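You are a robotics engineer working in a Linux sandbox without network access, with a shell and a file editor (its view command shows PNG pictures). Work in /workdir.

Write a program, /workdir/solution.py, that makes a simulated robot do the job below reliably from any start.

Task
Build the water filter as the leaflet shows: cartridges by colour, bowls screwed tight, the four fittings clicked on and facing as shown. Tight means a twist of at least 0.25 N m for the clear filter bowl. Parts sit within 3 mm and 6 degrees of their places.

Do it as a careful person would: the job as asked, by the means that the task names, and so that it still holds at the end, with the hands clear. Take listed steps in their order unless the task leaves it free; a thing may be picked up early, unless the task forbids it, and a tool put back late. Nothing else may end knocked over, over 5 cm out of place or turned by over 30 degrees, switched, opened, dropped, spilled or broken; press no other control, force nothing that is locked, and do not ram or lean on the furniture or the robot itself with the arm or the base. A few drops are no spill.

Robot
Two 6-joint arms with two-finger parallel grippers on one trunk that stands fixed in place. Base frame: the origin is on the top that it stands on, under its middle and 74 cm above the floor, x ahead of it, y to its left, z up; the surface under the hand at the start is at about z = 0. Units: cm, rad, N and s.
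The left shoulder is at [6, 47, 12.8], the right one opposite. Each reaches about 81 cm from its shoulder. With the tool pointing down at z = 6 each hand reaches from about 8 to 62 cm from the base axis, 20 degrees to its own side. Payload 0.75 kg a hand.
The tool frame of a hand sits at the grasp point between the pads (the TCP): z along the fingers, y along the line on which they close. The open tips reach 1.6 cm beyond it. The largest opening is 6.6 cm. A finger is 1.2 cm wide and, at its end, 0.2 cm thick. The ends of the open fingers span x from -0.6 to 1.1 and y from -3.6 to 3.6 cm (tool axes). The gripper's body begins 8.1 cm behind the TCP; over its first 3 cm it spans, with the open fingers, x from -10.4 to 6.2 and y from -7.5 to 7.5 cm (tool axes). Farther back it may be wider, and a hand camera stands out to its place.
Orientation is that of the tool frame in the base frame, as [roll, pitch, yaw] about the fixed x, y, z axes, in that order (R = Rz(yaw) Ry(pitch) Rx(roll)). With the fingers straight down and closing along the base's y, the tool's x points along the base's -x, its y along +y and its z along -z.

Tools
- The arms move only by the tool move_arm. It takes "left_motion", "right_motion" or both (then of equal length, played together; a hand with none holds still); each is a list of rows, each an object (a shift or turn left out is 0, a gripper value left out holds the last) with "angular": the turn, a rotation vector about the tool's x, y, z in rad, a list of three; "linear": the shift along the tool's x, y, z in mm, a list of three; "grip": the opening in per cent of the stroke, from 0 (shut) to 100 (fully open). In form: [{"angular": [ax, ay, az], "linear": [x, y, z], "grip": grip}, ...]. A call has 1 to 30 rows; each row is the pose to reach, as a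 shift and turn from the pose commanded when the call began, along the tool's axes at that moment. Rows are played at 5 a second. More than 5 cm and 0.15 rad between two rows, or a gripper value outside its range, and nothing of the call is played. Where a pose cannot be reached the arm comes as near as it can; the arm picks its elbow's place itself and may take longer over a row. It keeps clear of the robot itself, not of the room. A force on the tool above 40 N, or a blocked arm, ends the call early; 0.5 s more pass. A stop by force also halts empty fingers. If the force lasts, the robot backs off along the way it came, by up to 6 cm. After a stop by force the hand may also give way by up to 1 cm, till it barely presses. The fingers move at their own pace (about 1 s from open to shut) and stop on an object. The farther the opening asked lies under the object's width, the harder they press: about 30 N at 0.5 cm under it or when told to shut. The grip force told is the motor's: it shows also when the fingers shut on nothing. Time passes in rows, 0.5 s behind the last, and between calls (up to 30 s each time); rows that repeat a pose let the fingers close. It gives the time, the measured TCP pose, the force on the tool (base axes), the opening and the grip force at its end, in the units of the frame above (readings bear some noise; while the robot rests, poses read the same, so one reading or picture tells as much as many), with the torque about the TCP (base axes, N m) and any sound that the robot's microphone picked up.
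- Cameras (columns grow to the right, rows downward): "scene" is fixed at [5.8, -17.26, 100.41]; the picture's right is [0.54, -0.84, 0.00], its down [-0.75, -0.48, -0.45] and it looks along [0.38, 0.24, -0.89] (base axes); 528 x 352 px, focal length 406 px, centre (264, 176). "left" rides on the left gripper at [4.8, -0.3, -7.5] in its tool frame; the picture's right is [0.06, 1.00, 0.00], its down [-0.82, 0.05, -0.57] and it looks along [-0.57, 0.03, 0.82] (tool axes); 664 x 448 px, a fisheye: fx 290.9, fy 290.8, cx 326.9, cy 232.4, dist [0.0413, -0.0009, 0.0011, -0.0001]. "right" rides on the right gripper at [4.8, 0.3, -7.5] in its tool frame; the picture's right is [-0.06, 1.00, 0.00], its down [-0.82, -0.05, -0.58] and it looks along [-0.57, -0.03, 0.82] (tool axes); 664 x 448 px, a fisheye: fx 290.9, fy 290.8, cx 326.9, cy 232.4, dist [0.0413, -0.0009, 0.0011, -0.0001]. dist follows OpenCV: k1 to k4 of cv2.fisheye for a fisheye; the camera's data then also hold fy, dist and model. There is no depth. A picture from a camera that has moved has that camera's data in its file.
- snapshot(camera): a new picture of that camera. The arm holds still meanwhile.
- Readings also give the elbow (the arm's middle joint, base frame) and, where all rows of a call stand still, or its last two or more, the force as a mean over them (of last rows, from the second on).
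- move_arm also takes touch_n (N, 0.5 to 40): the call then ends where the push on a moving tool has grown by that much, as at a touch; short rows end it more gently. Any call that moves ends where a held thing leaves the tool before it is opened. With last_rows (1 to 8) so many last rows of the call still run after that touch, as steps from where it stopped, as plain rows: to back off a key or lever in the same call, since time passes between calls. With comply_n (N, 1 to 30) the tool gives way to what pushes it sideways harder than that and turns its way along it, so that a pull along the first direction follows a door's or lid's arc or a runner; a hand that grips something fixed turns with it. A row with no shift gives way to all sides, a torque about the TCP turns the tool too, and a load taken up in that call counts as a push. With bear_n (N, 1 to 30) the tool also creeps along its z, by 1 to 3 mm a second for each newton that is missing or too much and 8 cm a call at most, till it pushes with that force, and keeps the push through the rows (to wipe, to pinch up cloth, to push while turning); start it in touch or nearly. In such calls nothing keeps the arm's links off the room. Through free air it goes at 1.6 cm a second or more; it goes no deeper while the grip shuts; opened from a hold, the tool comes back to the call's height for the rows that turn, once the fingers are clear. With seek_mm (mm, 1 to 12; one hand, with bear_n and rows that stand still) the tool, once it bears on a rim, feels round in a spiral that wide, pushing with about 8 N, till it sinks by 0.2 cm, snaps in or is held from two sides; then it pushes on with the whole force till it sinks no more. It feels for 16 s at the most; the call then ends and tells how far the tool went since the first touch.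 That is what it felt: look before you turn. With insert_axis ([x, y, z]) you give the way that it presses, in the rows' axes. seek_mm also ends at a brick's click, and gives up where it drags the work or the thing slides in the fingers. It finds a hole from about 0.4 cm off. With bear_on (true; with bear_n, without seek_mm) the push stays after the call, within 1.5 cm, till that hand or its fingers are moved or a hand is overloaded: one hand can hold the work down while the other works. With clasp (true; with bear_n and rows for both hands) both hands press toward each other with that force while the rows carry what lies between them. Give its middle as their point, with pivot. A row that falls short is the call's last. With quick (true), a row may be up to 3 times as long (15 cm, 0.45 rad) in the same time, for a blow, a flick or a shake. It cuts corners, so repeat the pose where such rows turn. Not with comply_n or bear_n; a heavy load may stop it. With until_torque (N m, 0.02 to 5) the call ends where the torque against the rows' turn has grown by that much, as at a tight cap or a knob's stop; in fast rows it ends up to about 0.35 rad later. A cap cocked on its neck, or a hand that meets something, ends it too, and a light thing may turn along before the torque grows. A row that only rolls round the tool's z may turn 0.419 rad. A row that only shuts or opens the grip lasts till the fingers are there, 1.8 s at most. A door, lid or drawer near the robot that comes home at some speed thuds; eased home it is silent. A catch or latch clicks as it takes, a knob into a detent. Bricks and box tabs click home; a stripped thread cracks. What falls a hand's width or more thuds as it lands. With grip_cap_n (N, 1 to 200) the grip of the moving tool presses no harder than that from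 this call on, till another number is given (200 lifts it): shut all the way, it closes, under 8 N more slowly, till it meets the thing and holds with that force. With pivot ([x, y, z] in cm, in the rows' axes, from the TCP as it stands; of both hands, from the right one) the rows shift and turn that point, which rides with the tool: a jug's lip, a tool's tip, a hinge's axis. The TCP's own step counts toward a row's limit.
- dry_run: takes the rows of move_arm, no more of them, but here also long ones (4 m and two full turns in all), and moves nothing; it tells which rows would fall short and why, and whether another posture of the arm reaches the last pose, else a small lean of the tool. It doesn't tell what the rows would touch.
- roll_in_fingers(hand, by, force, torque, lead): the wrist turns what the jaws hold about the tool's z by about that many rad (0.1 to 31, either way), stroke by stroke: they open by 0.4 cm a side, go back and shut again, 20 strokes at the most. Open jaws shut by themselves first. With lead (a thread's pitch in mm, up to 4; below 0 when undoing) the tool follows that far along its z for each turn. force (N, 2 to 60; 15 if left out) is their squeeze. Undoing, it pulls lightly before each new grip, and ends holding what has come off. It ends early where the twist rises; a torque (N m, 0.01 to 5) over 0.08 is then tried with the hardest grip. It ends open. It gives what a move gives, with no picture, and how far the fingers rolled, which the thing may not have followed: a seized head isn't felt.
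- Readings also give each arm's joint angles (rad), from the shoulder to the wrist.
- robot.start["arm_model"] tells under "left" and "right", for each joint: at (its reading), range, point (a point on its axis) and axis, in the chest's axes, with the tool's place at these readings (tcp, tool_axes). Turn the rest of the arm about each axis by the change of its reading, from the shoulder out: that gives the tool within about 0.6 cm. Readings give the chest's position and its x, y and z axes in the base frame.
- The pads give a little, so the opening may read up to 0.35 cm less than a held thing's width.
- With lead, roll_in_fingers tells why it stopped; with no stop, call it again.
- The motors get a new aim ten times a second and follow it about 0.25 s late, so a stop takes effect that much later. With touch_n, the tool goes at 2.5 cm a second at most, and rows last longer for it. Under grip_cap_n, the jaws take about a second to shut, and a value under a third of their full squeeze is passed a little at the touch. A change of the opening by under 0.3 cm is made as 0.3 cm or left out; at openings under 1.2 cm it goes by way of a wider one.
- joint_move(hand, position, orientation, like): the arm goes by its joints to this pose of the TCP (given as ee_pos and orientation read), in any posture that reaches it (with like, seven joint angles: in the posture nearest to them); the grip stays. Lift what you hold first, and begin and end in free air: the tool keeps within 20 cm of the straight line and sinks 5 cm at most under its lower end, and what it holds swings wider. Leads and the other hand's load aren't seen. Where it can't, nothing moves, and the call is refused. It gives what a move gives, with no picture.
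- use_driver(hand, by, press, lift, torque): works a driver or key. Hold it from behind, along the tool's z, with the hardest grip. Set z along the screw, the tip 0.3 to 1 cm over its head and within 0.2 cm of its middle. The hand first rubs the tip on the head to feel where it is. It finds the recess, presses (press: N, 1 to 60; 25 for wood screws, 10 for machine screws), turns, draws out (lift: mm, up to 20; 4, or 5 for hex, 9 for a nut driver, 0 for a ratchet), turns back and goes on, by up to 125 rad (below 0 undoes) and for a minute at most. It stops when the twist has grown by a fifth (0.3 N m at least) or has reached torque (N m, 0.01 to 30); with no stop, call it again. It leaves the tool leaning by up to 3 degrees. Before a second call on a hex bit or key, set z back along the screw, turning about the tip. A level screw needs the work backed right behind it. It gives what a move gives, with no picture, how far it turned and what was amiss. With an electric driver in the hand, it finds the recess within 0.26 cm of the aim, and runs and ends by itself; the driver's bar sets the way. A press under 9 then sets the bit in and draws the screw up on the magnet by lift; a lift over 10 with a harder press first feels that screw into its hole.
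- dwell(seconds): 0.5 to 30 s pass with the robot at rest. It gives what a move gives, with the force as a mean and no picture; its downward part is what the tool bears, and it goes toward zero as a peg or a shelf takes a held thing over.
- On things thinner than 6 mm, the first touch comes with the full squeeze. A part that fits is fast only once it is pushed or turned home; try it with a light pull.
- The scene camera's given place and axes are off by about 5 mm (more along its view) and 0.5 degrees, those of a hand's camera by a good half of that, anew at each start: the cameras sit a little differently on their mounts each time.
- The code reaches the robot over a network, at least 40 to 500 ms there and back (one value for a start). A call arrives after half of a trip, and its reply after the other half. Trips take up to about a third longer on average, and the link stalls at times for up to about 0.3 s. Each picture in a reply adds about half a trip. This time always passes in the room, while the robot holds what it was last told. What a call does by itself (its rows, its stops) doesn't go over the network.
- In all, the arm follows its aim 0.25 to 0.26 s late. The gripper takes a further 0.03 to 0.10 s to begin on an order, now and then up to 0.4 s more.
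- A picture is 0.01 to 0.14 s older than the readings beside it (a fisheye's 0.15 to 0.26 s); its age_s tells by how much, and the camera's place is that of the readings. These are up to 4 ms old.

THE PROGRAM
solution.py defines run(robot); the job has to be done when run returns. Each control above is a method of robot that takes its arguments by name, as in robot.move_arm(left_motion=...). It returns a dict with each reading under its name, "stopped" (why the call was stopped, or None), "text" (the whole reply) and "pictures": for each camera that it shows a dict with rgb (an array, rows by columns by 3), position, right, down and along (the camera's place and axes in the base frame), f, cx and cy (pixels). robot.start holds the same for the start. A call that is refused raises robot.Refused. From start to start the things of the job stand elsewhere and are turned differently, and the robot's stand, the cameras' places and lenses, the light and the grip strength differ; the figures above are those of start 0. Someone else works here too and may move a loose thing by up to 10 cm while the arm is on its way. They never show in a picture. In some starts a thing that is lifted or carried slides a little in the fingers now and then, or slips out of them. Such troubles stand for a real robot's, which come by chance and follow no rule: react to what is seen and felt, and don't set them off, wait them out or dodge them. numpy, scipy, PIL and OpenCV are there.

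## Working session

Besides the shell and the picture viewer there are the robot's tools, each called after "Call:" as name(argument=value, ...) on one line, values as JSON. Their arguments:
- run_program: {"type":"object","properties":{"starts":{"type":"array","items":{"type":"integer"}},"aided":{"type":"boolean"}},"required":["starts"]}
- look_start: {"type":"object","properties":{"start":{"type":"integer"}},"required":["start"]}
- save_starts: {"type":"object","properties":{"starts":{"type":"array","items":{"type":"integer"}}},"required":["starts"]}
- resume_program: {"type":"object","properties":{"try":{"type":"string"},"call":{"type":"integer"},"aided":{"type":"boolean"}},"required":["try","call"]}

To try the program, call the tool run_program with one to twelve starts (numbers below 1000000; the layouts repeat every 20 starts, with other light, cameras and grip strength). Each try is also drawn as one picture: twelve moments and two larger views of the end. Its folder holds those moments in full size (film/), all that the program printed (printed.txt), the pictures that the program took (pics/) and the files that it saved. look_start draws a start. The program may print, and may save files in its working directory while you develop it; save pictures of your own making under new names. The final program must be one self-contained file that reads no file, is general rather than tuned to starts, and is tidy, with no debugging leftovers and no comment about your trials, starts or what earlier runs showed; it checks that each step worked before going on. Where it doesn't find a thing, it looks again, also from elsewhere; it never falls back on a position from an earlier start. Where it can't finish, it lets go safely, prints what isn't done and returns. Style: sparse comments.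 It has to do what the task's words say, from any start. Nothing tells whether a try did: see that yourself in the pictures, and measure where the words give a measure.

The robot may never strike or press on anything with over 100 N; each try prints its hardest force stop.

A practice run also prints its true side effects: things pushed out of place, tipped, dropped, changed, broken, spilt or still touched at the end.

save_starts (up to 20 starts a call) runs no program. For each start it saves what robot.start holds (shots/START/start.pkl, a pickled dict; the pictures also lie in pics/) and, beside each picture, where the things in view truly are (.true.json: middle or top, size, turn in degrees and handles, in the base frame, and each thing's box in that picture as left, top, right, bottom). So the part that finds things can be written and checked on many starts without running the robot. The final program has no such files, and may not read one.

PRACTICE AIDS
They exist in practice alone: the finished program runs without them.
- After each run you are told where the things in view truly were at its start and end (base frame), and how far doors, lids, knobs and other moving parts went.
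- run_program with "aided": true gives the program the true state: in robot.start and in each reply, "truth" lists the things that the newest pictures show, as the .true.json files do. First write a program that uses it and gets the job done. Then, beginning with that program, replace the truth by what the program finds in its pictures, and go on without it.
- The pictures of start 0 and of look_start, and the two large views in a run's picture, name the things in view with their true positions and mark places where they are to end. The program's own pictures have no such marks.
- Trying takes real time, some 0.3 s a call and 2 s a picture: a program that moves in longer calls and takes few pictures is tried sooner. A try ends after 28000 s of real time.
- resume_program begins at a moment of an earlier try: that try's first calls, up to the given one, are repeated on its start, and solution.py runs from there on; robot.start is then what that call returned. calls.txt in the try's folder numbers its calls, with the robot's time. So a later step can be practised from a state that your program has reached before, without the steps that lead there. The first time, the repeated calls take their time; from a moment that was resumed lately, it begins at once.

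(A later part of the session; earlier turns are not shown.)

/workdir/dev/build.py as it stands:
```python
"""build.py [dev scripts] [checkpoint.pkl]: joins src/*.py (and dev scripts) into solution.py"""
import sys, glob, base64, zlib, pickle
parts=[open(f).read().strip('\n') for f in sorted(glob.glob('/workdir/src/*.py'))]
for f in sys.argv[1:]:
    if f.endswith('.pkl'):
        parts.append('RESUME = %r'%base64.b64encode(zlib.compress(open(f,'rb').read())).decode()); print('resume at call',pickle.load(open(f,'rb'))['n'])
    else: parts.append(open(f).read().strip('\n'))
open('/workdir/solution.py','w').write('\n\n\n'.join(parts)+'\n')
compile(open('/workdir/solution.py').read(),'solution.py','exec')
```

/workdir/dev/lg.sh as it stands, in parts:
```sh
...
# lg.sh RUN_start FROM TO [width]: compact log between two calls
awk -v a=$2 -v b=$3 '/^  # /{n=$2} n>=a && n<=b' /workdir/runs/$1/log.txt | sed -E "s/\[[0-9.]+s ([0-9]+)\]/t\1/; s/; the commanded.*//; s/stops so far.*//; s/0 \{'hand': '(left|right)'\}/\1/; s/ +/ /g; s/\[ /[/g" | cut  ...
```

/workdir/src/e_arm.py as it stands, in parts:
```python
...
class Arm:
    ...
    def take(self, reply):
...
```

Call:
run_program(starts=[0,1,2,3,4,5,7,11,6,8,10,12], aided=true)

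```text
start 0: the program ran to its end; ended at 1472 s after 523 calls; force stops 0; side effects: none; picture: runs/038_start0/film.png
truly, at the start (base frame, cm): water filter base middle [40.4, -2.5, 3.3], turned -89.0 degrees; red seal ring middle [26.7, 30.7, 2.0], turned -89.0 degrees; yellow filter cartridge middle [43.3, 23.6, 4.9], turned -89.0 degrees; blue end plug middle [35.2, 30.9, 2.3], turned -89.0 degrees; red seal ring middle [26.8, 23.2, 2.0], turned -89.0 degrees; black filter cartridge middle [43.2, 31.1, 4.9], turned -89.0 degrees; blue end plug middle [35.3, 23.4, 2.3], turned -89.0 degrees; red seal ring middle [27.0, 15.7, 2.0], turned -89.0 degrees; green filter cartridge middle [43.5, 16.1, 4.9], turned -89.0 degrees; blue end plug middle [35.5, 15.9, 2.3], turned -89.0 degrees; clear filter bowl middle [43.8, -22.4, 5.8], turned -89.0 degrees; clear filter bowl middle [44.1, -32.4, 5.8], turned -89.0 degrees; clear filter bowl middle [35.1, -36.1, 5.8], turned -89.0 degrees; grey inlet elbow middle [27.2, 6.0, 2.6], turned -89.0 degrees; filter gauge middle [27.4, -3.8, 3.7], turned -89.0 degrees; red filter lever middle [27.7, -12.3, 2.5], turned -89.0 degrees
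truly, at the end (base frame, cm): water filter base middle [40.4, -2.5, 3.3], turned -89.0 degrees; red seal ring middle [26.7, 30.7, 2.0], turned -89.0 degrees; yellow filter cartridge middle [43.3, 23.6, 4.9], turned -89.0 degrees; blue end plug middle [35.2, 30.9, 2.3], turned -89.0 degrees; red seal ring middle [26.8, 23.2, 2.0], turned -89.0 degrees; black filter cartridge middle [43.2, 31.1, 4.9], turned -89.0 degrees; blue end plug middle [35.3, 23.4, 2.3], turned -89.0 degrees; red seal ring middle [27.0, 15.7, 2.0], turned -89.0 degrees; green filter cartridge middle [43.5, 16.1, 4.9], turned -89.0 degrees; blue end plug middle [35.5, 15.9, 2.3], turned -89.0 degrees; clear filter bowl middle [43.0, -11.0, 8.8], turned 102.0 degrees; clear filter bowl middle [44.1, -32.4, 5.8], turned -89.0 degrees; clear filter bowl middle [35.1, -36.1, 5.8], turned -89.0 degrees; grey inlet elbow middle [27.2, 6.0, 2.6], turned -89.0 degrees; filter gauge middle [27.4, -3.8, 3.7], turned -89.0 degrees; red filter lever middle [27.7, -12.3, 2.5], turned -89.0 degrees
Trying again: test drop of spout.
Trying again: the spout is not where it was.
Trying again: the spout is not where it was.
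Trying again: the spout is not where it was.
Trying again: the spout is not where it was.
Trying again: the spout is not where it was.
Trying again: the spout is not seen in the hand.
Trying again: the spout is not where it was.
Trying again: the spout is not seen in the hand.
Trying again: the spout is not where it was.
Trying again: the spout is not where it was.
Trying again: the spout is not where it was.
Trying again: the spout is not where it was.
Trying again: the spout is not where it was.
Trying again: the spout is not seen in the hand.
calls 523 pics 137 real 2685

start 1: the program ran to its end; ended at 459 s after 193 calls; force stops 0; side effects: none; picture: runs/038_start1/film.png
truly, at the start (base frame, cm): water filter base middle [34.7, -2.5, 3.3], turned -93.0 degrees; red seal ring middle [23.5, 31.6, 2.0], turned -93.0 degrees; yellow filter cartridge middle [39.6, 23.3, 4.9], turned -93.0 degrees; blue end plug middle [32.0, 31.2, 2.3], turned -93.0 degrees; red seal ring middle [23.1, 24.2, 2.0], turned -93.0 degrees; black filter cartridge middle [40.0, 30.8, 4.9], turned -93.0 degrees; blue end plug middle [31.6, 23.7, 2.3], turned -93.0 degrees; red seal ring middle [22.7, 16.7, 2.0], turned -93.0 degrees; green filter cartridge middle [39.2, 15.8, 4.9], turned -93.0 degrees; blue end plug middle [31.2, 16.2, 2.3], turned -93.0 degrees; clear filter bowl middle [36.7, -22.6, 5.8], turned -93.0 degrees; clear filter bowl middle [36.2, -32.6, 5.8], turned -93.0 degrees; clear filter bowl middle [27.0, -35.6, 5.8], turned -93.0 degrees; grey inlet elbow middle [22.2, 7.0, 2.6], turned -93.0 degrees; filter gauge middle [21.7, -2.8, 3.7], turned -93.0 degrees; red filter lever middle [21.4, -11.3, 2.5], turned -93.0 degrees
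truly, at the end (base frame, cm): water filter base middle [34.8, -2.5, 3.3], turned -93.0 degrees; red seal ring middle [23.5, 31.7, 2.0], turned -93.0 degrees; yellow filter cartridge middle [39.6, 23.3, 4.9], turned -93.0 degrees; blue end plug middle [32.0, 31.2, 2.3], turned -93.0 degrees; red seal ring middle [23.1, 24.2, 2.0], turned -93.0 degrees; black filter cartridge middle [40.0, 30.8, 4.9], turned -93.0 degrees; blue end plug middle [31.6, 23.7, 2.3], turned -93.0 degrees; red seal ring middle [22.7, 16.7, 2.0], turned -93.0 degrees; green filter cartridge middle [39.2, 15.8, 4.9], turned -93.0 degrees; blue end plug middle [31.2, 16.2, 2.3], turned -93.0 degrees; clear filter bowl middle [36.8, -11.2, 8.8], turned 97.0 degrees; clear filter bowl middle [36.2, -32.6, 5.8], turned -93.0 degrees; clear filter bowl middle [27.0, -35.6, 5.8], turned -93.0 degrees; grey inlet elbow middle [22.2, 7.0, 2.6], turned -93.0 degrees; filter gauge middle [21.7, -2.8, 3.7], turned -93.0 degrees; red filter lever middle [21.4, -11.3, 2.5], turned -93.0 degrees
Trying again: test drop of spout.
calls 193 pics 53 real 1010

start 2: the program ran to its end; ended at 1311 s after 443 calls; force stops 0; side effects: none; picture: runs/038_start2/film.png
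truly, at the start (base frame, cm): water filter base middle [39.8, -0.6, 3.3], turned -88.0 degrees; red seal ring middle [25.8, 32.6, 2.0], turned -88.0 degrees; yellow filter cartridge middle [42.5, 25.5, 4.9], turned -88.0 degrees; blue end plug middle [34.3, 32.8, 2.3], turned -88.0 degrees; red seal ring middle [26.0, 25.1, 2.0], turned -88.0 degrees; black filter cartridge middle [42.3, 33.0, 4.9], turned -88.0 degrees; blue end plug middle [34.5, 25.3, 2.3], turned -88.0 degrees; red seal ring middle [26.3, 17.6, 2.0], turned -88.0 degrees; green filter cartridge middle [42.7, 18.0, 4.9], turned -88.0 degrees; blue end plug middle [34.7, 17.8, 2.3], turned -88.0 degrees; clear filter bowl middle [43.3, -20.5, 5.8], turned -88.0 degrees; clear filter bowl middle [43.6, -30.5, 5.8], turned -88.0 degrees; clear filter bowl middle [34.7, -34.2, 5.8], turned -88.0 degrees; grey inlet elbow middle [26.5, 7.9, 2.6], turned -88.0 degrees; filter gauge middle [26.8, -1.9, 3.7], turned -88.0 degrees; red filter lever middle [27.1, -10.4, 2.5], turned -88.0 degrees
truly, at the end (base frame, cm): water filter base middle [39.8, -0.5, 3.3], turned -88.0 degrees; red seal ring middle [25.8, 32.6, 2.0], turned -88.0 degrees; yellow filter cartridge middle [42.5, 25.5, 4.9], turned -88.0 degrees; blue end plug middle [34.3, 32.8, 2.3], turned -88.0 degrees; red seal ring middle [26.1, 25.1, 2.0], turned -88.0 degrees; black filter cartridge middle [42.3, 33.0, 4.9], turned -88.0 degrees; blue end plug middle [34.5, 25.3, 2.3], turned -88.0 degrees; red seal ring middle [26.3, 17.6, 2.0], turned -88.0 degrees; green filter cartridge middle [42.7, 18.0, 4.9], turned -88.0 degrees; blue end plug middle [34.8, 17.8, 2.3], turned -88.0 degrees; clear filter bowl middle [42.4,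 -9.1, 8.8], turned 87.0 degrees; clear filter bowl middle [43.6, -30.5, 5.8], turned -88.0 degrees; clear filter bowl middle [34.7, -34.2, 5.8], turned -88.0 degrees; grey inlet elbow middle [26.5, 7.9, 2.6], turned -88.0 degrees; filter gauge middle [26.8, -1.9, 3.7], turned -88.0 degrees; red filter lever middle [27.1, -10.4, 2.5], turned -88.0 degrees
Trying again: test drop of spout.
Trying again: the spout is not seen in the hand.
Trying again: the spout is not where it was.
Trying again: the spout is not where it was.
Trying again: the spout is not where it was.
Trying again: the spout is not where it was.
Trying again: the spout is not where it was.
Trying again: the spout is not where it was.
Trying again: the spout is not where it was.
Trying again: the spout is not where it was.
Trying again: the spout is not where it was.
Trying again: the spout is not where it was.
Trying again: the spout is not where it was.
Trying again: the spout is not where it was.
Trying again: the spout is not where it was.
Trying again: the spout is not where it was.
Trying again: the spout is not where it was.
Trying again: the spout is not where it was.
Trying again: the spout is not seen in the hand.
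SKIP 424 spout its pin the spout could not be fitted
calls 443 pics 128 real 2201

start 3: the program ran to its end; ended at 1347 s after 408 calls; force stops 0; side effects: none; picture: runs/038_start3/film.png
truly, at the start (base frame, cm): water filter base middle [34.3, -3.6, 3.3], turned -90.0 degrees; red seal ring middle [21.4, 30.0, 2.0], turned -90.0 degrees; yellow filter cartridge middle [37.8, 22.4, 4.9], turned -90.0 degrees; blue end plug middle [29.9, 29.9, 2.3], turned -90.0 degrees; red seal ring middle [21.3, 22.5, 2.0], turned -90.0 degrees; black filter cartridge middle [37.9, 29.9, 4.9], turned -90.0 degrees; blue end plug middle [29.8, 22.4, 2.3], turned -90.0 degrees; red seal ring middle [21.3, 15.0, 2.0], turned -90.0 degrees; green filter cartridge middle [37.8, 14.9, 4.9], turned -90.0 degrees; blue end plug middle [29.8, 14.9, 2.3], turned -90.0 degrees; clear filter bowl middle [37.3, -23.6, 5.8], turned -90.0 degrees; clear filter bowl middle [37.3, -33.6, 5.8], turned -90.0 degrees; clear filter bowl middle [28.3, -37.1, 5.8], turned -90.0 degrees; grey inlet elbow middle [21.3, 5.3, 2.6], turned -90.0 degrees; filter gauge middle [21.3, -4.5, 3.7], turned -90.0 degrees; red filter lever middle [21.4, -13.0, 2.5], turned -90.0 degrees
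truly, at the end (base frame, cm): water filter base middle [34.3, -3.6, 3.3], turned -90.0 degrees; red seal ring middle [21.4, 30.0, 2.0], turned -90.0 degrees; yellow filter cartridge middle [37.8, 22.4, 4.9], turned -90.0 degrees; blue end plug middle [29.9, 29.9, 2.3], turned -90.0 degrees; red seal ring middle [21.3, 22.5, 2.0], turned -90.0 degrees; black filter cartridge middle [37.9, 29.9, 4.9], turned -90.0 degrees; blue end plug middle [29.8, 22.4, 2.3], turned -90.0 degrees; red seal ring middle [21.3, 15.0, 2.0], turned -90.0 degrees; green filter cartridge middle [37.8, 14.9, 4.9], turned -90.0 degrees; blue end plug middle [29.8, 14.9, 2.3], turned -90.0 degrees; clear filter bowl middle [36.7, -12.2, 8.8], turned 91.0 degrees; clear filter bowl middle [37.3, -33.6, 5.8], turned -90.0 degrees; clear filter bowl middle [28.3, -37.1, 5.8], turned -90.0 degrees; grey inlet elbow middle [21.3, 5.3, 2.6], turned -90.0 degrees; filter gauge middle [21.3, -4.5, 3.7], turned -90.0 degrees; red filter lever middle [21.4, -13.0, 2.5], turned -90.0 degrees
Trying again: test drop of spout.
Trying again: the spout is not seen in the hand.
Trying again: the spout is not seen in the hand.
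Trying again: the spout is not where it was.
Trying again: the spout is not seen in the hand.
SKIP 405 spout its pin the spout could not be fitted
calls 408 pics 132 real 2385

start 4: the program ran to its end; ended at 2136 s after 748 calls; force stops 2, the hardest at 46 N; side effects: none; picture: runs/038_start4/film.png
truly, at the start (base frame, cm): water filter base middle [39.9, 0.3, 3.3], turned -92.0 degrees; red seal ring middle [28.1, 34.2, 2.0], turned -92.0 degrees; yellow filter cartridge middle [44.3, 26.1, 4.9], turned -92.0 degrees; blue end plug middle [36.6, 33.9, 2.3], turned -92.0 degrees; red seal ring middle [27.8, 26.7, 2.0], turned -92.0 degrees; black filter cartridge middle [44.6, 33.6, 4.9], turned -92.0 degrees; blue end plug middle [36.3, 26.4, 2.3], turned -92.0 degrees; red seal ring middle [27.5, 19.2, 2.0], turned -92.0 degrees; green filter cartridge middle [44.0, 18.6, 4.9], turned -92.0 degrees; blue end plug middle [36.0, 18.9, 2.3], turned -92.0 degrees; clear filter bowl middle [42.2, -19.8, 5.8], turned -92.0 degrees; clear filter bowl middle [41.9, -29.8, 5.8], turned -92.0 degrees; clear filter bowl middle [32.7, -33.0, 5.8], turned -92.0 degrees; grey inlet elbow middle [27.2, 9.5, 2.6], turned -92.0 degrees; filter gauge middle [26.9, -0.3, 3.7], turned -92.0 degrees; red filter lever middle [26.7, -8.8, 2.5], turned -92.0 degrees
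truly, at the end (base frame, cm): water filter base middle [39.9, 0.3, 3.3], turned -92.0 degrees; red seal ring middle [28.1, 34.2, 2.0], turned -92.0 degrees; yellow filter cartridge middle [44.3, 26.2, 4.9], turned -92.0 degrees; blue end plug middle [36.6, 33.9, 2.3], turned -92.0 degrees; red seal ring middle [27.8, 26.7, 2.0], turned -92.0 degrees; black filter cartridge middle [44.6, 33.6, 4.9], turned -92.0 degrees; blue end plug middle [36.3, 26.4, 2.3], turned -92.0 degrees; red seal ring middle [27.6, 19.2, 2.0], turned -92.0 degrees; green filter cartridge middle [44.0, 18.7, 4.9], turned -92.0 degrees; blue end plug middle [36.0, 18.9, 2.3], turned -92.0 degrees; clear filter bowl middle [42.0, -8.4, 8.8], turned 102.0 degrees; clear filter bowl middle [41.9, -29.8, 5.8], turned -92.0 degrees; clear filter bowl middle [32.7, -33.0, 5.8], turned -92.0 degrees; grey inlet elbow middle [27.2, 9.5, 2.6], turned -92.0 degrees; filter gauge middle [26.9, -0.3, 3.7], turned -92.0 degrees; red filter lever middle [26.7, -8.6, 2.5], turned -98.0 degrees
Trying again: test drop of spout.
Trying again: the right hand met something.
Trying again: the spout is not where it was.
Trying again: the spout is not where it was.
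Trying again: the spout is not where it was.
Trying again: the spout is not seen in the hand.
Trying again: the spout is not where it was.
Trying again: the spout is not where it was.
Trying again: the spout is not where it was.
Trying again: the spout is not seen in the hand.
Trying again: the spout is not seen in the hand.
Trying again: the spout is not seen in the hand.
Trying again: the spout is not seen in the hand.
Trying again: the spout is not seen in the hand.
Trying again: the spout is not seen in the hand.
Trying again: the spout is not seen in the hand.
Trying again: the spout left the fingers.
Trying again: the right hand met something.
Trying again: the spout is not seen in the hand.
SKIP 727 spout its pin the spout could not be fitted
calls 748 pics 206 real 3743

start 5: the program ran to its end; ended at 470 s after 204 calls; force stops 0; side effects: none; picture: runs/038_start5/film.png
truly, at the start (base frame, cm): water filter base middle [35.9, -3.4, 3.3], turned -89.0 degrees; red seal ring middle [22.0, 29.7, 2.0], turned -89.0 degrees; yellow filter cartridge middle [38.7, 22.6, 4.9], turned -89.0 degrees; blue end plug middle [30.5, 29.9, 2.3], turned -89.0 degrees; red seal ring middle [22.2, 22.2, 2.0], turned -89.0 degrees; black filter cartridge middle [38.5, 30.1, 4.9], turned -89.0 degrees; blue end plug middle [30.7, 22.4, 2.3], turned -89.0 degrees; red seal ring middle [22.4, 14.7, 2.0], turned -89.0 degrees; green filter cartridge middle [38.9, 15.1, 4.9], turned -89.0 degrees; blue end plug middle [30.9, 14.9, 2.3], turned -89.0 degrees; clear filter bowl middle [39.4, -23.4, 5.8], turned -89.0 degrees; clear filter bowl middle [39.6, -33.4, 5.8], turned -89.0 degrees; clear filter bowl middle [30.7, -37.1, 5.8], turned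 -89.0 degrees; grey inlet elbow middle [22.7, 5.0, 2.6], turned -89.0 degrees; filter gauge middle [22.9, -4.8, 3.7], turned -89.0 degrees; red filter lever middle [23.2, -13.3, 2.5], turned -89.0 degrees
truly, at the end (base frame, cm): water filter base middle [35.9, -3.5, 3.3], turned -89.0 degrees; red seal ring middle [22.0, 29.7, 2.0], turned -89.0 degrees; yellow filter cartridge middle [38.7, 22.6, 4.9], turned -89.0 degrees; blue end plug middle [30.5, 29.9, 2.3], turned -89.0 degrees; red seal ring middle [22.2, 22.2, 2.0], turned -89.0 degrees; black filter cartridge middle [38.5, 30.1, 4.9], turned -89.0 degrees; blue end plug middle [30.7, 22.4, 2.3], turned -89.0 degrees; red seal ring middle [22.4, 14.7, 2.0], turned -89.0 degrees; green filter cartridge middle [38.9, 15.1, 4.9], turned -89.0 degrees; blue end plug middle [30.9, 14.9, 2.3], turned -89.0 degrees; clear filter bowl middle [38.5, -12.0, 8.8], turned 76.0 degrees; clear filter bowl middle [39.6, -33.4, 5.8], turned -89.0 degrees; clear filter bowl middle [30.7, -37.1, 5.8], turned -89.0 degrees; grey inlet elbow middle [22.7, 5.0, 2.6], turned -89.0 degrees; filter gauge middle [22.9, -4.8, 3.7], turned -89.0 degrees; red filter lever middle [23.2, -13.3, 2.5], turned -89.0 degrees
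Trying again: test drop of spout.
calls 204 pics 55 real 1071

start 7: the program ran to its end; ended at 456 s after 197 calls; force stops 0; side effects: none; picture: runs/038_start7/film.png
truly, at the start (base frame, cm): water filter base middle [34.7, -3.4, 3.3], turned -88.0 degrees; red seal ring middle [20.8, 29.7, 2.0], turned -88.0 degrees; yellow filter cartridge middle [37.5, 22.7, 4.9], turned -88.0 degrees; blue end plug middle [29.3, 29.9, 2.3], turned -88.0 degrees; red seal ring middle [21.0, 22.2, 2.0], turned -88.0 degrees; black filter cartridge middle [37.3, 30.2, 4.9], turned -88.0 degrees; blue end plug middle [29.5, 22.4, 2.3], turned -88.0 degrees; red seal ring middle [21.2, 14.7, 2.0], turned -88.0 degrees; green filter cartridge middle [37.7, 15.2, 4.9], turned -88.0 degrees; blue end plug middle [29.7, 14.9, 2.3], turned -88.0 degrees; clear filter bowl middle [38.3, -23.3, 5.8], turned -88.0 degrees; clear filter bowl middle [38.6, -33.3, 5.8], turned -88.0 degrees; clear filter bowl middle [29.7, -37.1, 5.8], turned -88.0 degrees; grey inlet elbow middle [21.5, 5.0, 2.6], turned -88.0 degrees; filter gauge middle [21.8, -4.8, 3.7], turned -88.0 degrees; red filter lever middle [22.1, -13.3, 2.5], turned -88.0 degrees
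truly, at the end (base frame, cm): water filter base middle [34.7, -3.4, 3.3], turned -88.0 degrees; red seal ring middle [20.8, 29.7, 2.0], turned -88.0 degrees; yellow filter cartridge middle [37.5, 22.7, 4.9], turned -88.0 degrees; blue end plug middle [29.3, 29.9, 2.3], turned -88.0 degrees; red seal ring middle [21.0, 22.2, 2.0], turned -88.0 degrees; black filter cartridge middle [37.3, 30.1, 4.9], turned -88.0 degrees; blue end plug middle [29.5, 22.4, 2.3], turned -88.0 degrees; red seal ring middle [21.2, 14.7, 2.0], turned -88.0 degrees; green filter cartridge middle [37.7, 15.2, 4.9], turned -88.0 degrees; blue end plug middle [29.7, 14.9, 2.3], turned -88.0 degrees; clear filter bowl middle [37.4, -12.0, 8.8], turned 77.0 degrees; clear filter bowl middle [38.6, -33.3, 5.8], turned -88.0 degrees; clear filter bowl middle [29.7, -37.1, 5.8], turned -88.0 degrees; grey inlet elbow middle [21.5, 5.0, 2.6], turned -88.0 degrees; filter gauge middle [21.8, -4.8, 3.7], turned -88.0 degrees; red filter lever middle [22.1, -13.3, 2.5], turned -88.0 degrees
Trying again: test drop of spout.
calls 197 pics 54 real 1033

start 11: the program ran to its end; ended at 512 s after 187 calls; force stops 0; side effects: none; picture: runs/038_start11/film.png
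truly, at the start (base frame, cm): water filter base middle [39.4, -2.5, 3.3], turned -88.0 degrees; red seal ring middle [25.5, 30.6, 2.0], turned -88.0 degrees; yellow filter cartridge middle [42.2, 23.6, 4.9], turned -88.0 degrees; blue end plug middle [34.0, 30.9, 2.3], turned -88.0 degrees; red seal ring middle [25.7, 23.1, 2.0], turned -88.0 degrees; black filter cartridge middle [42.0, 31.1, 4.9], turned -88.0 degrees; blue end plug middle [34.2, 23.4, 2.3], turned -88.0 degrees; red seal ring middle [25.9, 15.6, 2.0], turned -88.0 degrees; green filter cartridge middle [42.4, 16.1, 4.9], turned -88.0 degrees; blue end plug middle [34.4, 15.9, 2.3], turned -88.0 degrees; clear filter bowl middle [43.0, -22.4, 5.8], turned -88.0 degrees; clear filter bowl middle [43.2, -32.4, 5.8], turned -88.0 degrees; clear filter bowl middle [34.3, -36.2, 5.8], turned -88.0 degrees; grey inlet elbow middle [26.2, 5.9, 2.6], turned -88.0 degrees; filter gauge middle [26.4, -3.9, 3.7], turned -88.0 degrees; red filter lever middle [26.8, -12.4, 2.5], turned -88.0 degrees
truly, at the end (base frame, cm): water filter base middle [39.4, -2.5, 3.3], turned -89.0 degrees; red seal ring middle [25.5, 30.6, 2.0], turned -88.0 degrees; yellow filter cartridge middle [42.2, 23.6, 4.9], turned -88.0 degrees; blue end plug middle [34.0, 30.9, 2.3], turned -88.0 degrees; red seal ring middle [25.7, 23.1, 2.0], turned -88.0 degrees; black filter cartridge middle [42.0, 31.1, 4.9], turned -88.0 degrees; blue end plug middle [34.2, 23.4, 2.3], turned -88.0 degrees; red seal ring middle [25.9, 15.6, 2.0], turned -88.0 degrees; green filter cartridge middle [42.4, 16.1, 4.9], turned -88.0 degrees; blue end plug middle [34.4, 15.9, 2.3], turned -88.0 degrees; clear filter bowl middle [42.0,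 -11.1, 8.8], turned 79.0 degrees; clear filter bowl middle [43.2, -32.4, 5.8], turned -88.0 degrees; clear filter bowl middle [34.3, -36.2, 5.8], turned -88.0 degrees; grey inlet elbow middle [26.2, 5.9, 2.6], turned -88.0 degrees; filter gauge middle [26.4, -3.9, 3.7], turned -88.0 degrees; red filter lever middle [26.8, -12.4, 2.5], turned -88.0 degrees
Trying again: the bowl is not where it was.
calls 187 pics 52 real 1127

start 6: the program ran to its end; ended at 535 s after 215 calls; force stops 0; side effects: none; picture: runs/038_start6/film.png
truly, at the start (base frame, cm): water filter base middle [39.8, -0.4, 3.3], turned -91.0 degrees; red seal ring middle [27.7, 33.5, 2.0], turned -91.0 degrees; yellow filter cartridge middle [44.0, 25.6, 4.9], turned -91.0 degrees; blue end plug middle [36.2, 33.3, 2.3], turned -91.0 degrees; red seal ring middle [27.5, 26.0, 2.0], turned -91.0 degrees; black filter cartridge middle [44.2, 33.1, 4.9], turned -91.0 degrees; blue end plug middle [36.0, 25.8, 2.3], turned -91.0 degrees; red seal ring middle [27.3, 18.5, 2.0], turned -91.0 degrees; green filter cartridge middle [43.8, 18.1, 4.9], turned -91.0 degrees; blue end plug middle [35.8, 18.3, 2.3], turned -91.0 degrees; clear filter bowl middle [42.3, -20.4, 5.8], turned -91.0 degrees; clear filter bowl middle [42.1, -30.4, 5.8], turned -91.0 degrees; clear filter bowl middle [33.0, -33.7, 5.8], turned -91.0 degrees; grey inlet elbow middle [27.1, 8.8, 2.6], turned -91.0 degrees; filter gauge middle [26.8, -1.0, 3.7], turned -91.0 degrees; red filter lever middle [26.7, -9.5, 2.5], turned -91.0 degrees
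truly, at the end (base frame, cm): water filter base middle [39.8, -0.4, 3.3], turned -91.0 degrees; red seal ring middle [27.7, 33.5, 2.0], turned -91.0 degrees; yellow filter cartridge middle [44.0, 25.6, 4.9], turned -91.0 degrees; blue end plug middle [36.2, 33.2, 2.3], turned -91.0 degrees; red seal ring middle [27.5, 26.0, 2.0], turned -91.0 degrees; black filter cartridge middle [44.2, 33.1, 4.9], turned -91.0 degrees; blue end plug middle [36.0, 25.8, 2.3], turned -91.0 degrees; red seal ring middle [27.3, 18.5, 2.0], turned -91.0 degrees; green filter cartridge middle [43.8, 18.1, 4.9], turned -91.0 degrees; blue end plug middle [35.8, 18.3, 2.3], turned -91.0 degrees; clear filter bowl middle [42.0, -9.0, 8.8], turned 20.0 degrees; clear filter bowl middle [42.1, -30.5, 5.8], turned -91.0 degrees; clear filter bowl middle [33.0, -33.7, 5.8], turned -91.0 degrees; grey inlet elbow middle [27.1, 8.8, 2.6], turned -91.0 degrees; filter gauge middle [26.8, -1.0, 3.7], turned -91.0 degrees; red filter lever middle [26.7, -9.5, 2.5], turned -91.0 degrees
Trying again: test drop of bowl.
calls 215 pics 55 real 1128

start 8: the program ran to its end; ended at 844 s after 141 calls; force stops 0; side effects: none; picture: runs/038_start8/film.png
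truly, at the start (base frame, cm): water filter base middle [35.0, -4.5, 3.3], turned -88.0 degrees; red seal ring middle [21.1, 28.6, 2.0], turned -88.0 degrees; yellow filter cartridge middle [37.8, 21.6, 4.9], turned -88.0 degrees; blue end plug middle [29.6, 28.9, 2.3], turned -88.0 degrees; red seal ring middle [21.3, 21.1, 2.0], turned -88.0 degrees; black filter cartridge middle [37.6, 29.1, 4.9], turned -88.0 degrees; blue end plug middle [29.8, 21.4, 2.3], turned -88.0 degrees; red seal ring middle [21.5, 13.6, 2.0], turned -88.0 degrees; green filter cartridge middle [38.0, 14.1, 4.9], turned -88.0 degrees; blue end plug middle [30.0, 13.9, 2.3], turned -88.0 degrees; clear filter bowl middle [38.6, -24.4, 5.8], turned -88.0 degrees; clear filter bowl middle [38.8, -34.4, 5.8], turned -88.0 degrees; clear filter bowl middle [29.9, -38.2, 5.8], turned -88.0 degrees; grey inlet elbow middle [21.8, 3.9, 2.6], turned -88.0 degrees; filter gauge middle [22.1, -5.9, 3.7], turned -88.0 degrees; red filter lever middle [22.4, -14.4, 2.5], turned -88.0 degrees
truly, at the end (base frame, cm): water filter base middle [35.0, -4.5, 3.3], turned -88.0 degrees; red seal ring middle [21.1, 28.6, 2.0], turned -88.0 degrees; yellow filter cartridge middle [37.8, 21.6, 4.9], turned -88.0 degrees; blue end plug middle [29.6, 28.9, 2.3], turned -88.0 degrees; red seal ring middle [21.3, 21.1, 2.0], turned -88.0 degrees; black filter cartridge middle [37.6, 29.1, 4.9], turned -88.0 degrees; blue end plug middle [29.8, 21.4, 2.3], turned -88.0 degrees; red seal ring middle [21.5, 13.6, 2.0], turned -88.0 degrees; green filter cartridge middle [48.2, -8.7, 1.7], turned 180.0 degrees; blue end plug middle [30.0, 13.9, 2.3], turned -88.0 degrees; clear filter bowl middle [38.6,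 -24.4, 5.8], turned -88.0 degrees; clear filter bowl middle [38.8, -34.4, 5.8], turned -88.0 degrees; clear filter bowl middle [29.9, -38.2, 5.8], turned -88.0 degrees; grey inlet elbow middle [21.8, 3.9, 2.6], turned -88.0 degrees; filter gauge middle [22.1, -5.9, 3.7], turned -88.0 degrees; red filter lever middle [22.4, -14.4, 2.5], turned -88.0 degrees
Trying again: test drop of green cartridge.
Trying again: no hand can take the green cartridge to its place.
Trying again: no hand can take the green cartridge to its place.
Trying again: no hand can take the green cartridge to its place.
Trying again: no hand can take the green cartridge to its place.
Trying again: no hand can take the green cartridge to its place.
Trying again: no hand can take the green cartridge to its place.
Trying again: no hand can take the green cartridge to its place.
Trying again: no hand can take the green cartridge to its place.
Trying again: no hand can take the green cartridge to its place.
Trying again: no hand can take the green cartridge to its place.
Trying again: no hand can take the green cartridge to its place.
Trying again: no hand can take the green cartridge to its place.
Trying again: no hand can take the green cartridge to its place.
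Trying again: no hand can take the green cartridge to its place.
Trying again: no hand can take the green cartridge to its place.
Trying again: no hand can take the green cartridge to its place.
Trying again: no hand can take the green cartridge to its place.
Trying again: no hand can take the green cartridge to its place.
Trying again: no hand can take the green cartridge to its place.
SKIP 138 green cartridge socket 3 the green cartridge could not be fitted
calls 141 pics 61 real 1522

start 10: the program ran to its end; ended at 486 s after 217 calls; force stops 0; side effects: none; picture: runs/038_start10/film.png
truly, at the start (base frame, cm): water filter base middle [39.5, 1.4, 3.3], turned -91.0 degrees; red seal ring middle [27.2, 35.2, 2.0], turned -91.0 degrees; yellow filter cartridge middle [43.6, 27.3, 4.9], turned -91.0 degrees; blue end plug middle [35.7, 35.0, 2.3], turned -91.0 degrees; red seal ring middle [27.1, 27.7, 2.0], turned -91.0 degrees; black filter cartridge middle [43.7, 34.8, 4.9], turned -91.0 degrees; blue end plug middle [35.6, 27.5, 2.3], turned -91.0 degrees; red seal ring middle [26.9, 20.2, 2.0], turned -91.0 degrees; green filter cartridge middle [43.4, 19.8, 4.9], turned -91.0 degrees; blue end plug middle [35.4, 20.0, 2.3], turned -91.0 degrees; clear filter bowl middle [42.1, -18.6, 5.8], turned -91.0 degrees; clear filter bowl middle [41.9, -28.6, 5.8], turned -91.0 degrees; clear filter bowl middle [32.8, -31.9, 5.8], turned -91.0 degrees; grey inlet elbow middle [26.7, 10.5, 2.6], turned -91.0 degrees; filter gauge middle [26.5, 0.7, 3.7], turned -91.0 degrees; red filter lever middle [26.4, -7.8, 2.5], turned -91.0 degrees
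truly, at the end (base frame, cm): water filter base middle [39.5, 1.4, 3.3], turned -91.0 degrees; red seal ring middle [42.0, 10.0, 3.8], turned -152.0 degrees; yellow filter cartridge middle [43.6, 27.3, 4.9], turned -91.0 degrees; blue end plug middle [35.7, 35.0, 2.3], turned -91.0 degrees; red seal ring middle [41.9, 1.4, 3.8], turned -102.0 degrees; black filter cartridge middle [43.7, 34.8, 4.9], turned -91.0 degrees; blue end plug middle [35.6, 27.5, 2.3], turned -91.0 degrees; red seal ring middle [41.7, -7.2, 3.8], turned -127.0 degrees; green filter cartridge middle [43.4, 19.8, 4.9], turned -91.0 degrees; blue end plug middle [35.5, 20.0, 2.3], turned -92.0 degrees; clear filter bowl middle [42.1, -18.6, 5.8], turned -91.0 degrees; clear filter bowl middle [41.9, -28.6, 5.8], turned -91.0 degrees; clear filter bowl middle [32.8, -31.9, 5.8], turned -91.0 degrees; grey inlet elbow middle [26.7, 10.5, 2.6], turned -91.0 degrees; filter gauge middle [26.5, 0.7, 3.7], turned -91.0 degrees; red filter lever middle [26.4, -7.8, 2.5], turned -91.0 degrees
Trying again: test drop of seal ring.
Trying again: test drop of seal ring.
Trying again: test drop of seal ring.
calls 217 pics 60 real 844

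start 12: the program ran to its end; ended at 1283 s after 268 calls; force stops 8, the hardest at 54 N; side effects: none; picture: runs/038_start12/film.png
truly, at the start (base frame, cm): water filter base middle [35.9, -3.9, 3.3], turned -88.0 degrees; red seal ring middle [22.0, 29.3, 2.0], turned -88.0 degrees; yellow filter cartridge middle [38.7, 22.2, 4.9], turned -88.0 degrees; blue end plug middle [30.5, 29.5, 2.3], turned -88.0 degrees; red seal ring middle [22.2, 21.8, 2.0], turned -88.0 degrees; black filter cartridge middle [38.5, 29.7, 4.9], turned -88.0 degrees; blue end plug middle [30.7, 22.0, 2.3], turned -88.0 degrees; red seal ring middle [22.4, 14.3, 2.0], turned -88.0 degrees; green filter cartridge middle [38.9, 14.7, 4.9], turned -88.0 degrees; blue end plug middle [30.9, 14.5, 2.3], turned -88.0 degrees; clear filter bowl middle [39.4, -23.8, 5.8], turned -88.0 degrees; clear filter bowl middle [39.7, -33.8, 5.8], turned -88.0 degrees; clear filter bowl middle [30.7, -37.5, 5.8], turned -88.0 degrees; grey inlet elbow middle [22.6, 4.6, 2.6], turned -88.0 degrees; filter gauge middle [22.9, -5.2, 3.7], turned -88.0 degrees; red filter lever middle [23.2, -13.7, 2.5], turned -88.0 degrees
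truly, at the end (base frame, cm): water filter base middle [35.9, -3.8, 3.3], turned -88.0 degrees; red seal ring middle [22.0, 29.3, 2.0], turned -88.0 degrees; yellow filter cartridge middle [38.0, 4.9, 7.5], turned -99.0 degrees; blue end plug middle [30.5, 29.5, 2.3], turned -88.0 degrees; red seal ring middle [22.2, 21.8, 2.0], turned -88.0 degrees; black filter cartridge middle [38.5, 29.7, 4.9], turned -88.0 degrees; blue end plug middle [30.7, 22.0, 2.3], turned -88.0 degrees; red seal ring middle [22.4, 14.3, 2.0], turned -88.0 degrees; green filter cartridge middle [38.9, 14.7, 4.9], turned -88.0 degrees; blue end plug middle [30.9, 14.5, 2.3], turned -88.0 degrees; clear filter bowl middle [28.3, -21.1, 5.8], turned -161.0 degrees; clear filter bowl middle [39.7, -33.8, 5.8], turned -88.0 degrees; clear filter bowl middle [30.8, -37.5, 5.8], turned -88.0 degrees; grey inlet elbow middle [22.6, 4.6, 2.6], turned -88.0 degrees; filter gauge middle [22.9, -5.2, 3.7], turned -88.0 degrees; red filter lever middle [23.2, -13.7, 2.5], turned -88.0 degrees
Trying again: test drop of bowl.
Trying again: the right arm was stopped on its way.
Trying again: the right arm was stopped on its way.
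Trying again: the bowl left the fingers.
Trying again: no hand can take the bowl to its place.
Trying again: no hand can take the bowl to its place.
Trying again: the right hand met something.
Trying again: the right hand met something.
Trying again: the right hand met something.
Trying again: the right hand met something.
Trying again: no hand can take the bowl to its place.
Trying again: no hand can take the bowl to its place.
Trying again: no hand can take the bowl to its place.
Trying again: no hand can take the bowl to its place.
Trying again: no hand can take the bowl to its place.
Trying again: no hand can take the bowl to its place.
Trying again: no hand can take the bowl to its place.
Trying again: no hand can take the bowl to its place.
Trying again: no hand can take the bowl to its place.
Trying again: the right hand met something.
SKIP 262 bowl socket 1 the bowl could not be fitted
calls 268 pics 86 real 2363
```

```bash
cd /workdir
for s in 0 2 3; do echo "--- $s"; grep -E "REFOUND|DROPPED|!!|REVIEW| plan |SKIP" runs/038_start$s/log.txt | sed -E "s/base \[.*//; s/truth None//; s/plan \(.*\) ->/plan/; s/ +/ /g" | cut -c1-150 | tail -n +4 | head -42; done
```

```text
--- 0
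131 plan <28.3 right g19 lean 5 side 180 lift 0.00 to h180 l5 goal [ -4.41 -11.6 2.6 ]t0h0>
DROPPED spout [ 32.45 -21.78 4.28]t4h-0
!! 149 advance: Trouble test drop of spout
156 REFOUND True spout[ 29.03 -23.46 2.41]t101h98 [ 23.18 -24.21 1.18] 
156 plan <66.2 right g20 lean 100 side 90 lift 0.00 to h7 l8 goal [ -4.71 -18.12 1.11]t93h49>
!! 162 pick: Trouble the spout is not where it was
168 REFOUND True spout[ 29.37 -23.4 1.77]t95h118 [ 23.41 -24.07 1.27] 
168 plan <57.2 right g20 lean 60 side 90 lift 0.00 to h150 l60 goal [ -4.41 -11.6 2.6 ]t0h60>
!! 174 pick: Trouble the spout is not where it was
180 REFOUND True spout[ 29.43 -23.47 1.73]t96h140 [ 23.46 -24.15 1.25] 
180 plan <69.6 right g20 lean 130 side 90 lift 0.00 to h7 l38 goal [ -4.71 -18.12 1.11]t93h49>
!! 186 pick: Trouble the spout is not where it was
192 REFOUND True spout[ 29.37 -23.42 1.51]t93h133 [ 23.38 -24.09 1.26] 
192 plan <70.6 right g20 lean 90 side -90 lift 0.00 to h-13 l4 goal [-15.39 -13. 1.11]t93h-151>
!! 196 pick: Trouble the spout is not where it was
203 REFOUND True spout[ 29.3 -23.17 1.73]t94h73 [ 23.36 -23.96 1.11] 
203 plan <56.3 right g20 lean 60 side -90 lift 0.00 to h15 l60 goal [ -4.41 -11.6 2.6 ]t0h105>
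!! 206 pick: Trouble the spout is not where it was
213 REFOUND True spout[ 29.33 -23.29 1.75]t94h56 [ 23.39 -23.99 1.05] 
213 plan <62.5 right g20 lean 60 side 90 lift 0.00 to h150 l60 goal [ -4.41 -11.6 2.6 ]t0h60>
!! 234 align: Trouble the spout is not seen in the hand
255 REFOUND True spout[ 29.43 -23.5 1.75]t92h40 [ 23.46 -24.08 1.15] 
255 plan <54.8 right g20 lean 50 side 90 lift 0.00 to h-150 l50 goal [ -4.41 -11.6 2.6 ]t0h120>
!! 261 pick: Trouble the spout is not where it was
267 REFOUND True spout[ 29.41 -23.59 1.79]t94h60 [ 23.45 -24.14 1.11] 
267 plan <62.8 right g20 lean 60 side -90 lift 0.00 to h15 l60 goal [ -4.41 -11.6 2.6 ]t0h105>
!! 289 align: Trouble the spout is not seen in the hand
313 REFOUND True spout[ 29.64 -23.1 1.76]t93h49 [ 23.67 -23.63 1.12] 
313 plan <56.9 right g20 lean 50 side -90 lift 0.00 to h30 l50 goal [ -4.41 -11.6 2.6 ]t0h120>
!! 320 pick: Trouble the spout is not where it was
327 REFOUND True spout[ 29.69 -23.19 1.7 ]t92h37 [ 23.71 -23.69 1.14] 
327 plan <61.1 right g20 lean 50 side 90 lift 0.00 to h-150 l50 goal [ -4.41 -11.6 2.6 ]t0h120>
!! 331 pick: Trouble the spout is not where it was
337 REFOUND True spout[ 29.68 -23.21 1.67]t92h39 [ 23.71 -23.71 1.09] 
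337 plan <62.3 right g20 lean 50 side -90 lift 0.00 to h30 l50 goal [ -4.41 -11.6 2.6 ]t0h120>
!! 342 pick: Trouble the spout is not where it was
349 REFOUND True spout[ 29.68 -23.22 1.62]t91h31 [ 23.7 -23.7 1.14] 
349 plan <68.0 right g20 lean 50 side 90 lift 0.00 to h-150 l50 goal [ -4.41 -11.6 2.6 ]t0h120>
!! 351 pick: Trouble the spout is not where it was
357 REFOUND True spout[ 29.75 -23.23 1.67]t92h83 [ 23.75 -23.69 1.36] 
357 plan <72.9 right g20 lean 60 side -90 lift 0.00 to h15 l60 goal [ -4.41 -11.6 2.6 ]t0h105>
!! 365 pick: Trouble the spout is not where it was
--- 2
136 plan <28.1 right g19 lean 5 side 180 lift 0.00 to h180 l5 goal [ -4.41 -11.6 2.6 ]t0h0>
DROPPED spout [ 33.54 -17.3 5.34]t3h1
!! 154 advance: Trouble test drop of spout
161 REFOUND True spout[ 33.37 -18.57 1.97]t94h100 [ 27.51 -19.86 1.49] 
161 plan <77.8 right g9 lean 90 side 90 lift 0.00 to h7 l4 goal [ -4.21 -18.12 1.11]t93h49>
188 plan <43.9 right g20 lean 50 side 90 lift 0.00 to h-150 l50 goal [ -4.41 -11.6 2.6 ]t0h120>
!! 205 align: Trouble the spout is not seen in the hand
224 REFOUND True spout[ 36.62 -18.89 1.44]t90h-169 [ 30.82 -17.29 1.55] 
224 plan <43.8 right g20 lean 50 side 90 lift 0.00 to h-150 l50 goal [ -4.41 -11.6 2.6 ]t0h120>
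!! 227 pick: Trouble the spout is not where it was
233 REFOUND True spout[ 36.44 -18.71 2.12]t98h99 [ 30.62 -17.32 1.36] 
233 plan <45.9 right g20 lean 50 side -90 lift 0.00 to h30 l50 goal [ -4.41 -11.6 2.6 ]t0h120>
!! 236 pick: Trouble the spout is not where it was
243 REFOUND True spout[ 36.63 -18.75 1.62]t92h160 [ 30.8 -17.25 1.58] 
243 plan <51.6 right g20 lean 50 side 90 lift 0.09 to h-150 l50 goal [ -4.41 -11.6 2.6 ]t0h120>
!! 250 pick: Trouble the spout is not where it was
256 REFOUND True spout[ 36.67 -18.75 1.39]t88h-60 [ 30.83 -17.27 1.56] 
256 plan <50.8 right g20 lean 50 side -90 lift 0.00 to h30 l50 goal [ -4.41 -11.6 2.6 ]t0h120>
!! 261 pick: Trouble the spout is not where it was
268 REFOUND True spout[ 36.59 -18.78 1.59]t91h17 [ 30.76 -17.28 1.41] 
268 plan <56.5 right g20 lean 40 side 90 lift 0.00 to h-150 l40 goal [ -4.41 -11.6 2.6 ]t0h120>
!! 275 pick: Trouble the spout is not where it was
281 REFOUND True spout[ 36.46 -18.79 1.82]t94h120 [ 30.63 -17.29 1.5 ] 
281 plan <58.9 right g20 lean 50 side -90 lift 0.00 to h30 l50 goal [ -4.41 -11.6 2.6 ]t0h120>
!! 288 pick: Trouble the spout is not where it was
295 REFOUND True spout[ 36.42 -18.81 2.05]t96h104 [ 30.6 -17.37 1.46] 
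295 plan <61.9 right g20 lean 40 side 90 lift 0.00 to h-150 l40 goal [ -4.41 -11.6 2.6 ]t0h120>
!! 301 pick: Trouble the spout is not where it was
307 REFOUND True spout[ 36.61 -18.78 1.66]t91h127 [ 30.78 -17.27 1.58] 
307 plan <65.2 right g20 lean 50 side -90 lift 0.00 to h30 l50 goal [ -4.41 -11.6 2.6 ]t0h120>
!! 311 pick: Trouble the spout is not where it was
318 REFOUND True spout[ 36.57 -18.78 1.73]t91h16 [ 30.76 -17.27 1.19] 
318 plan <66.0 right g20 lean 50 side 90 lift 0.00 to h-150 l50 goal [ -4.41 -11.6 2.6 ]t0h120>
!! 325 pick: Trouble the spout is not where it was
331 REFOUND True spout[ 36.38 -18.78 2.17]t97h118 [ 30.55 -17.36 1.62] 
331 plan <68.9 right g20 lean 100 side 90 lift 0.00 to h-53 l8 goal [ -8.51 -22.32 1.11]t93h-11>
!! 337 pick: Trouble the spout is not where it was
347 REFOUND True spout[ 36.58 -18.77 1.61]t91h162 [ 30.74 -17.28 1.6 ] 
347 plan <72.5 right g20 lean 50 side -90 lift 0.00 to h30 l50 goal [ -4.41 -11.6 2.6 ]t0h120>
!! 352 pick: Trouble the spout is not where it was
359 REFOUND True spout[ 36.4 -18.83 1.99]t96h121 [ 30.57 -17.39 1.51] 
359 plan <73.3 right g20 lean 40 side 90 lift 0.00 to h-150 l40 goal [ -4.41 -11.6 2.6 ]t0h120>
--- 3
133 plan <28.5 right g19 lean 5 side 180 lift 0.00 to h180 l5 goal [ -4.41 -11.6 2.6 ]t0h0>
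DROPPED spout [ 26.45 -23.73 3.81]t5h-2
!! 150 advance: Trouble test drop of spout
157 REFOUND True spout[ 25.7 -22.91 1.98]t94h80 [ 20.11 -25.07 1.37] 
157 plan <66.9 right g20 lean 90 side 90 lift 0.00 to h7 l4 goal [ -4.21 -18.12 1.11]t93h49>
!! 173 pick: Trouble the spout is not seen in the hand
193 REFOUND True spout[ 25.73 -23.06 1.71]t92h65 [ 20.06 -25.07 1.32] 
193 plan <69.9 right g20 lean 90 side -90 lift 0.00 to h-13 l4 goal [-14.89 -13. 1.11]t93h-151>
220 plan <43.9 right g20 lean 60 side -90 lift 0.00 to h30 l60 goal [ -4.41 -11.6 2.6 ]t0h120>
!! 237 align: Trouble the spout is not seen in the hand
259 REFOUND True spout[ 19.69 -16.64 2.02]t94h-101 [ 24.64 -20.07 1.67] 
259 plan <66.0 right g20 lean 80 side -90 lift 0.00 to h-13 l13 goal [-14.89 -13. 1.11]t93h-151>
!! 265 pick: Trouble the spout is not where it was
287 REFOUND True spout[ 19.67 -16.67 2.18]t95h-74 [ 24.58 -20.14 1.84] 
287 plan <70.9 right g20 lean 90 side 90 lift 0.00 to h7 l4 goal [ -4.21 -18.12 1.11]t93h49>
!! 301 pick: Trouble the spout is not seen in the hand
405 REFOUND False spout[ 19.56 -16.69 1.85]t93h-67 [ 24.43 -20.22 1.63] 
SKIP 405 spout its pin the spout could not be fitted
```

```bash
cd /workdir && cp -r src v/src_039 && python3 dev/build.py && wc -l solution.py && grep -nE "log\(|say\(|SPY|truth|open\(" solution.py
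```

```text
1673 solution.py
240:        rgb = np.log((self.rgb if rgb is None else rgb) + 12)
304:                light = np.log(rgb[mine] + 12)
327:        hue = np.ptp(np.log(sample(self.view.rgb, (self.uv - 3 * self.normal)[None])[0] + 12), axis=1)
```

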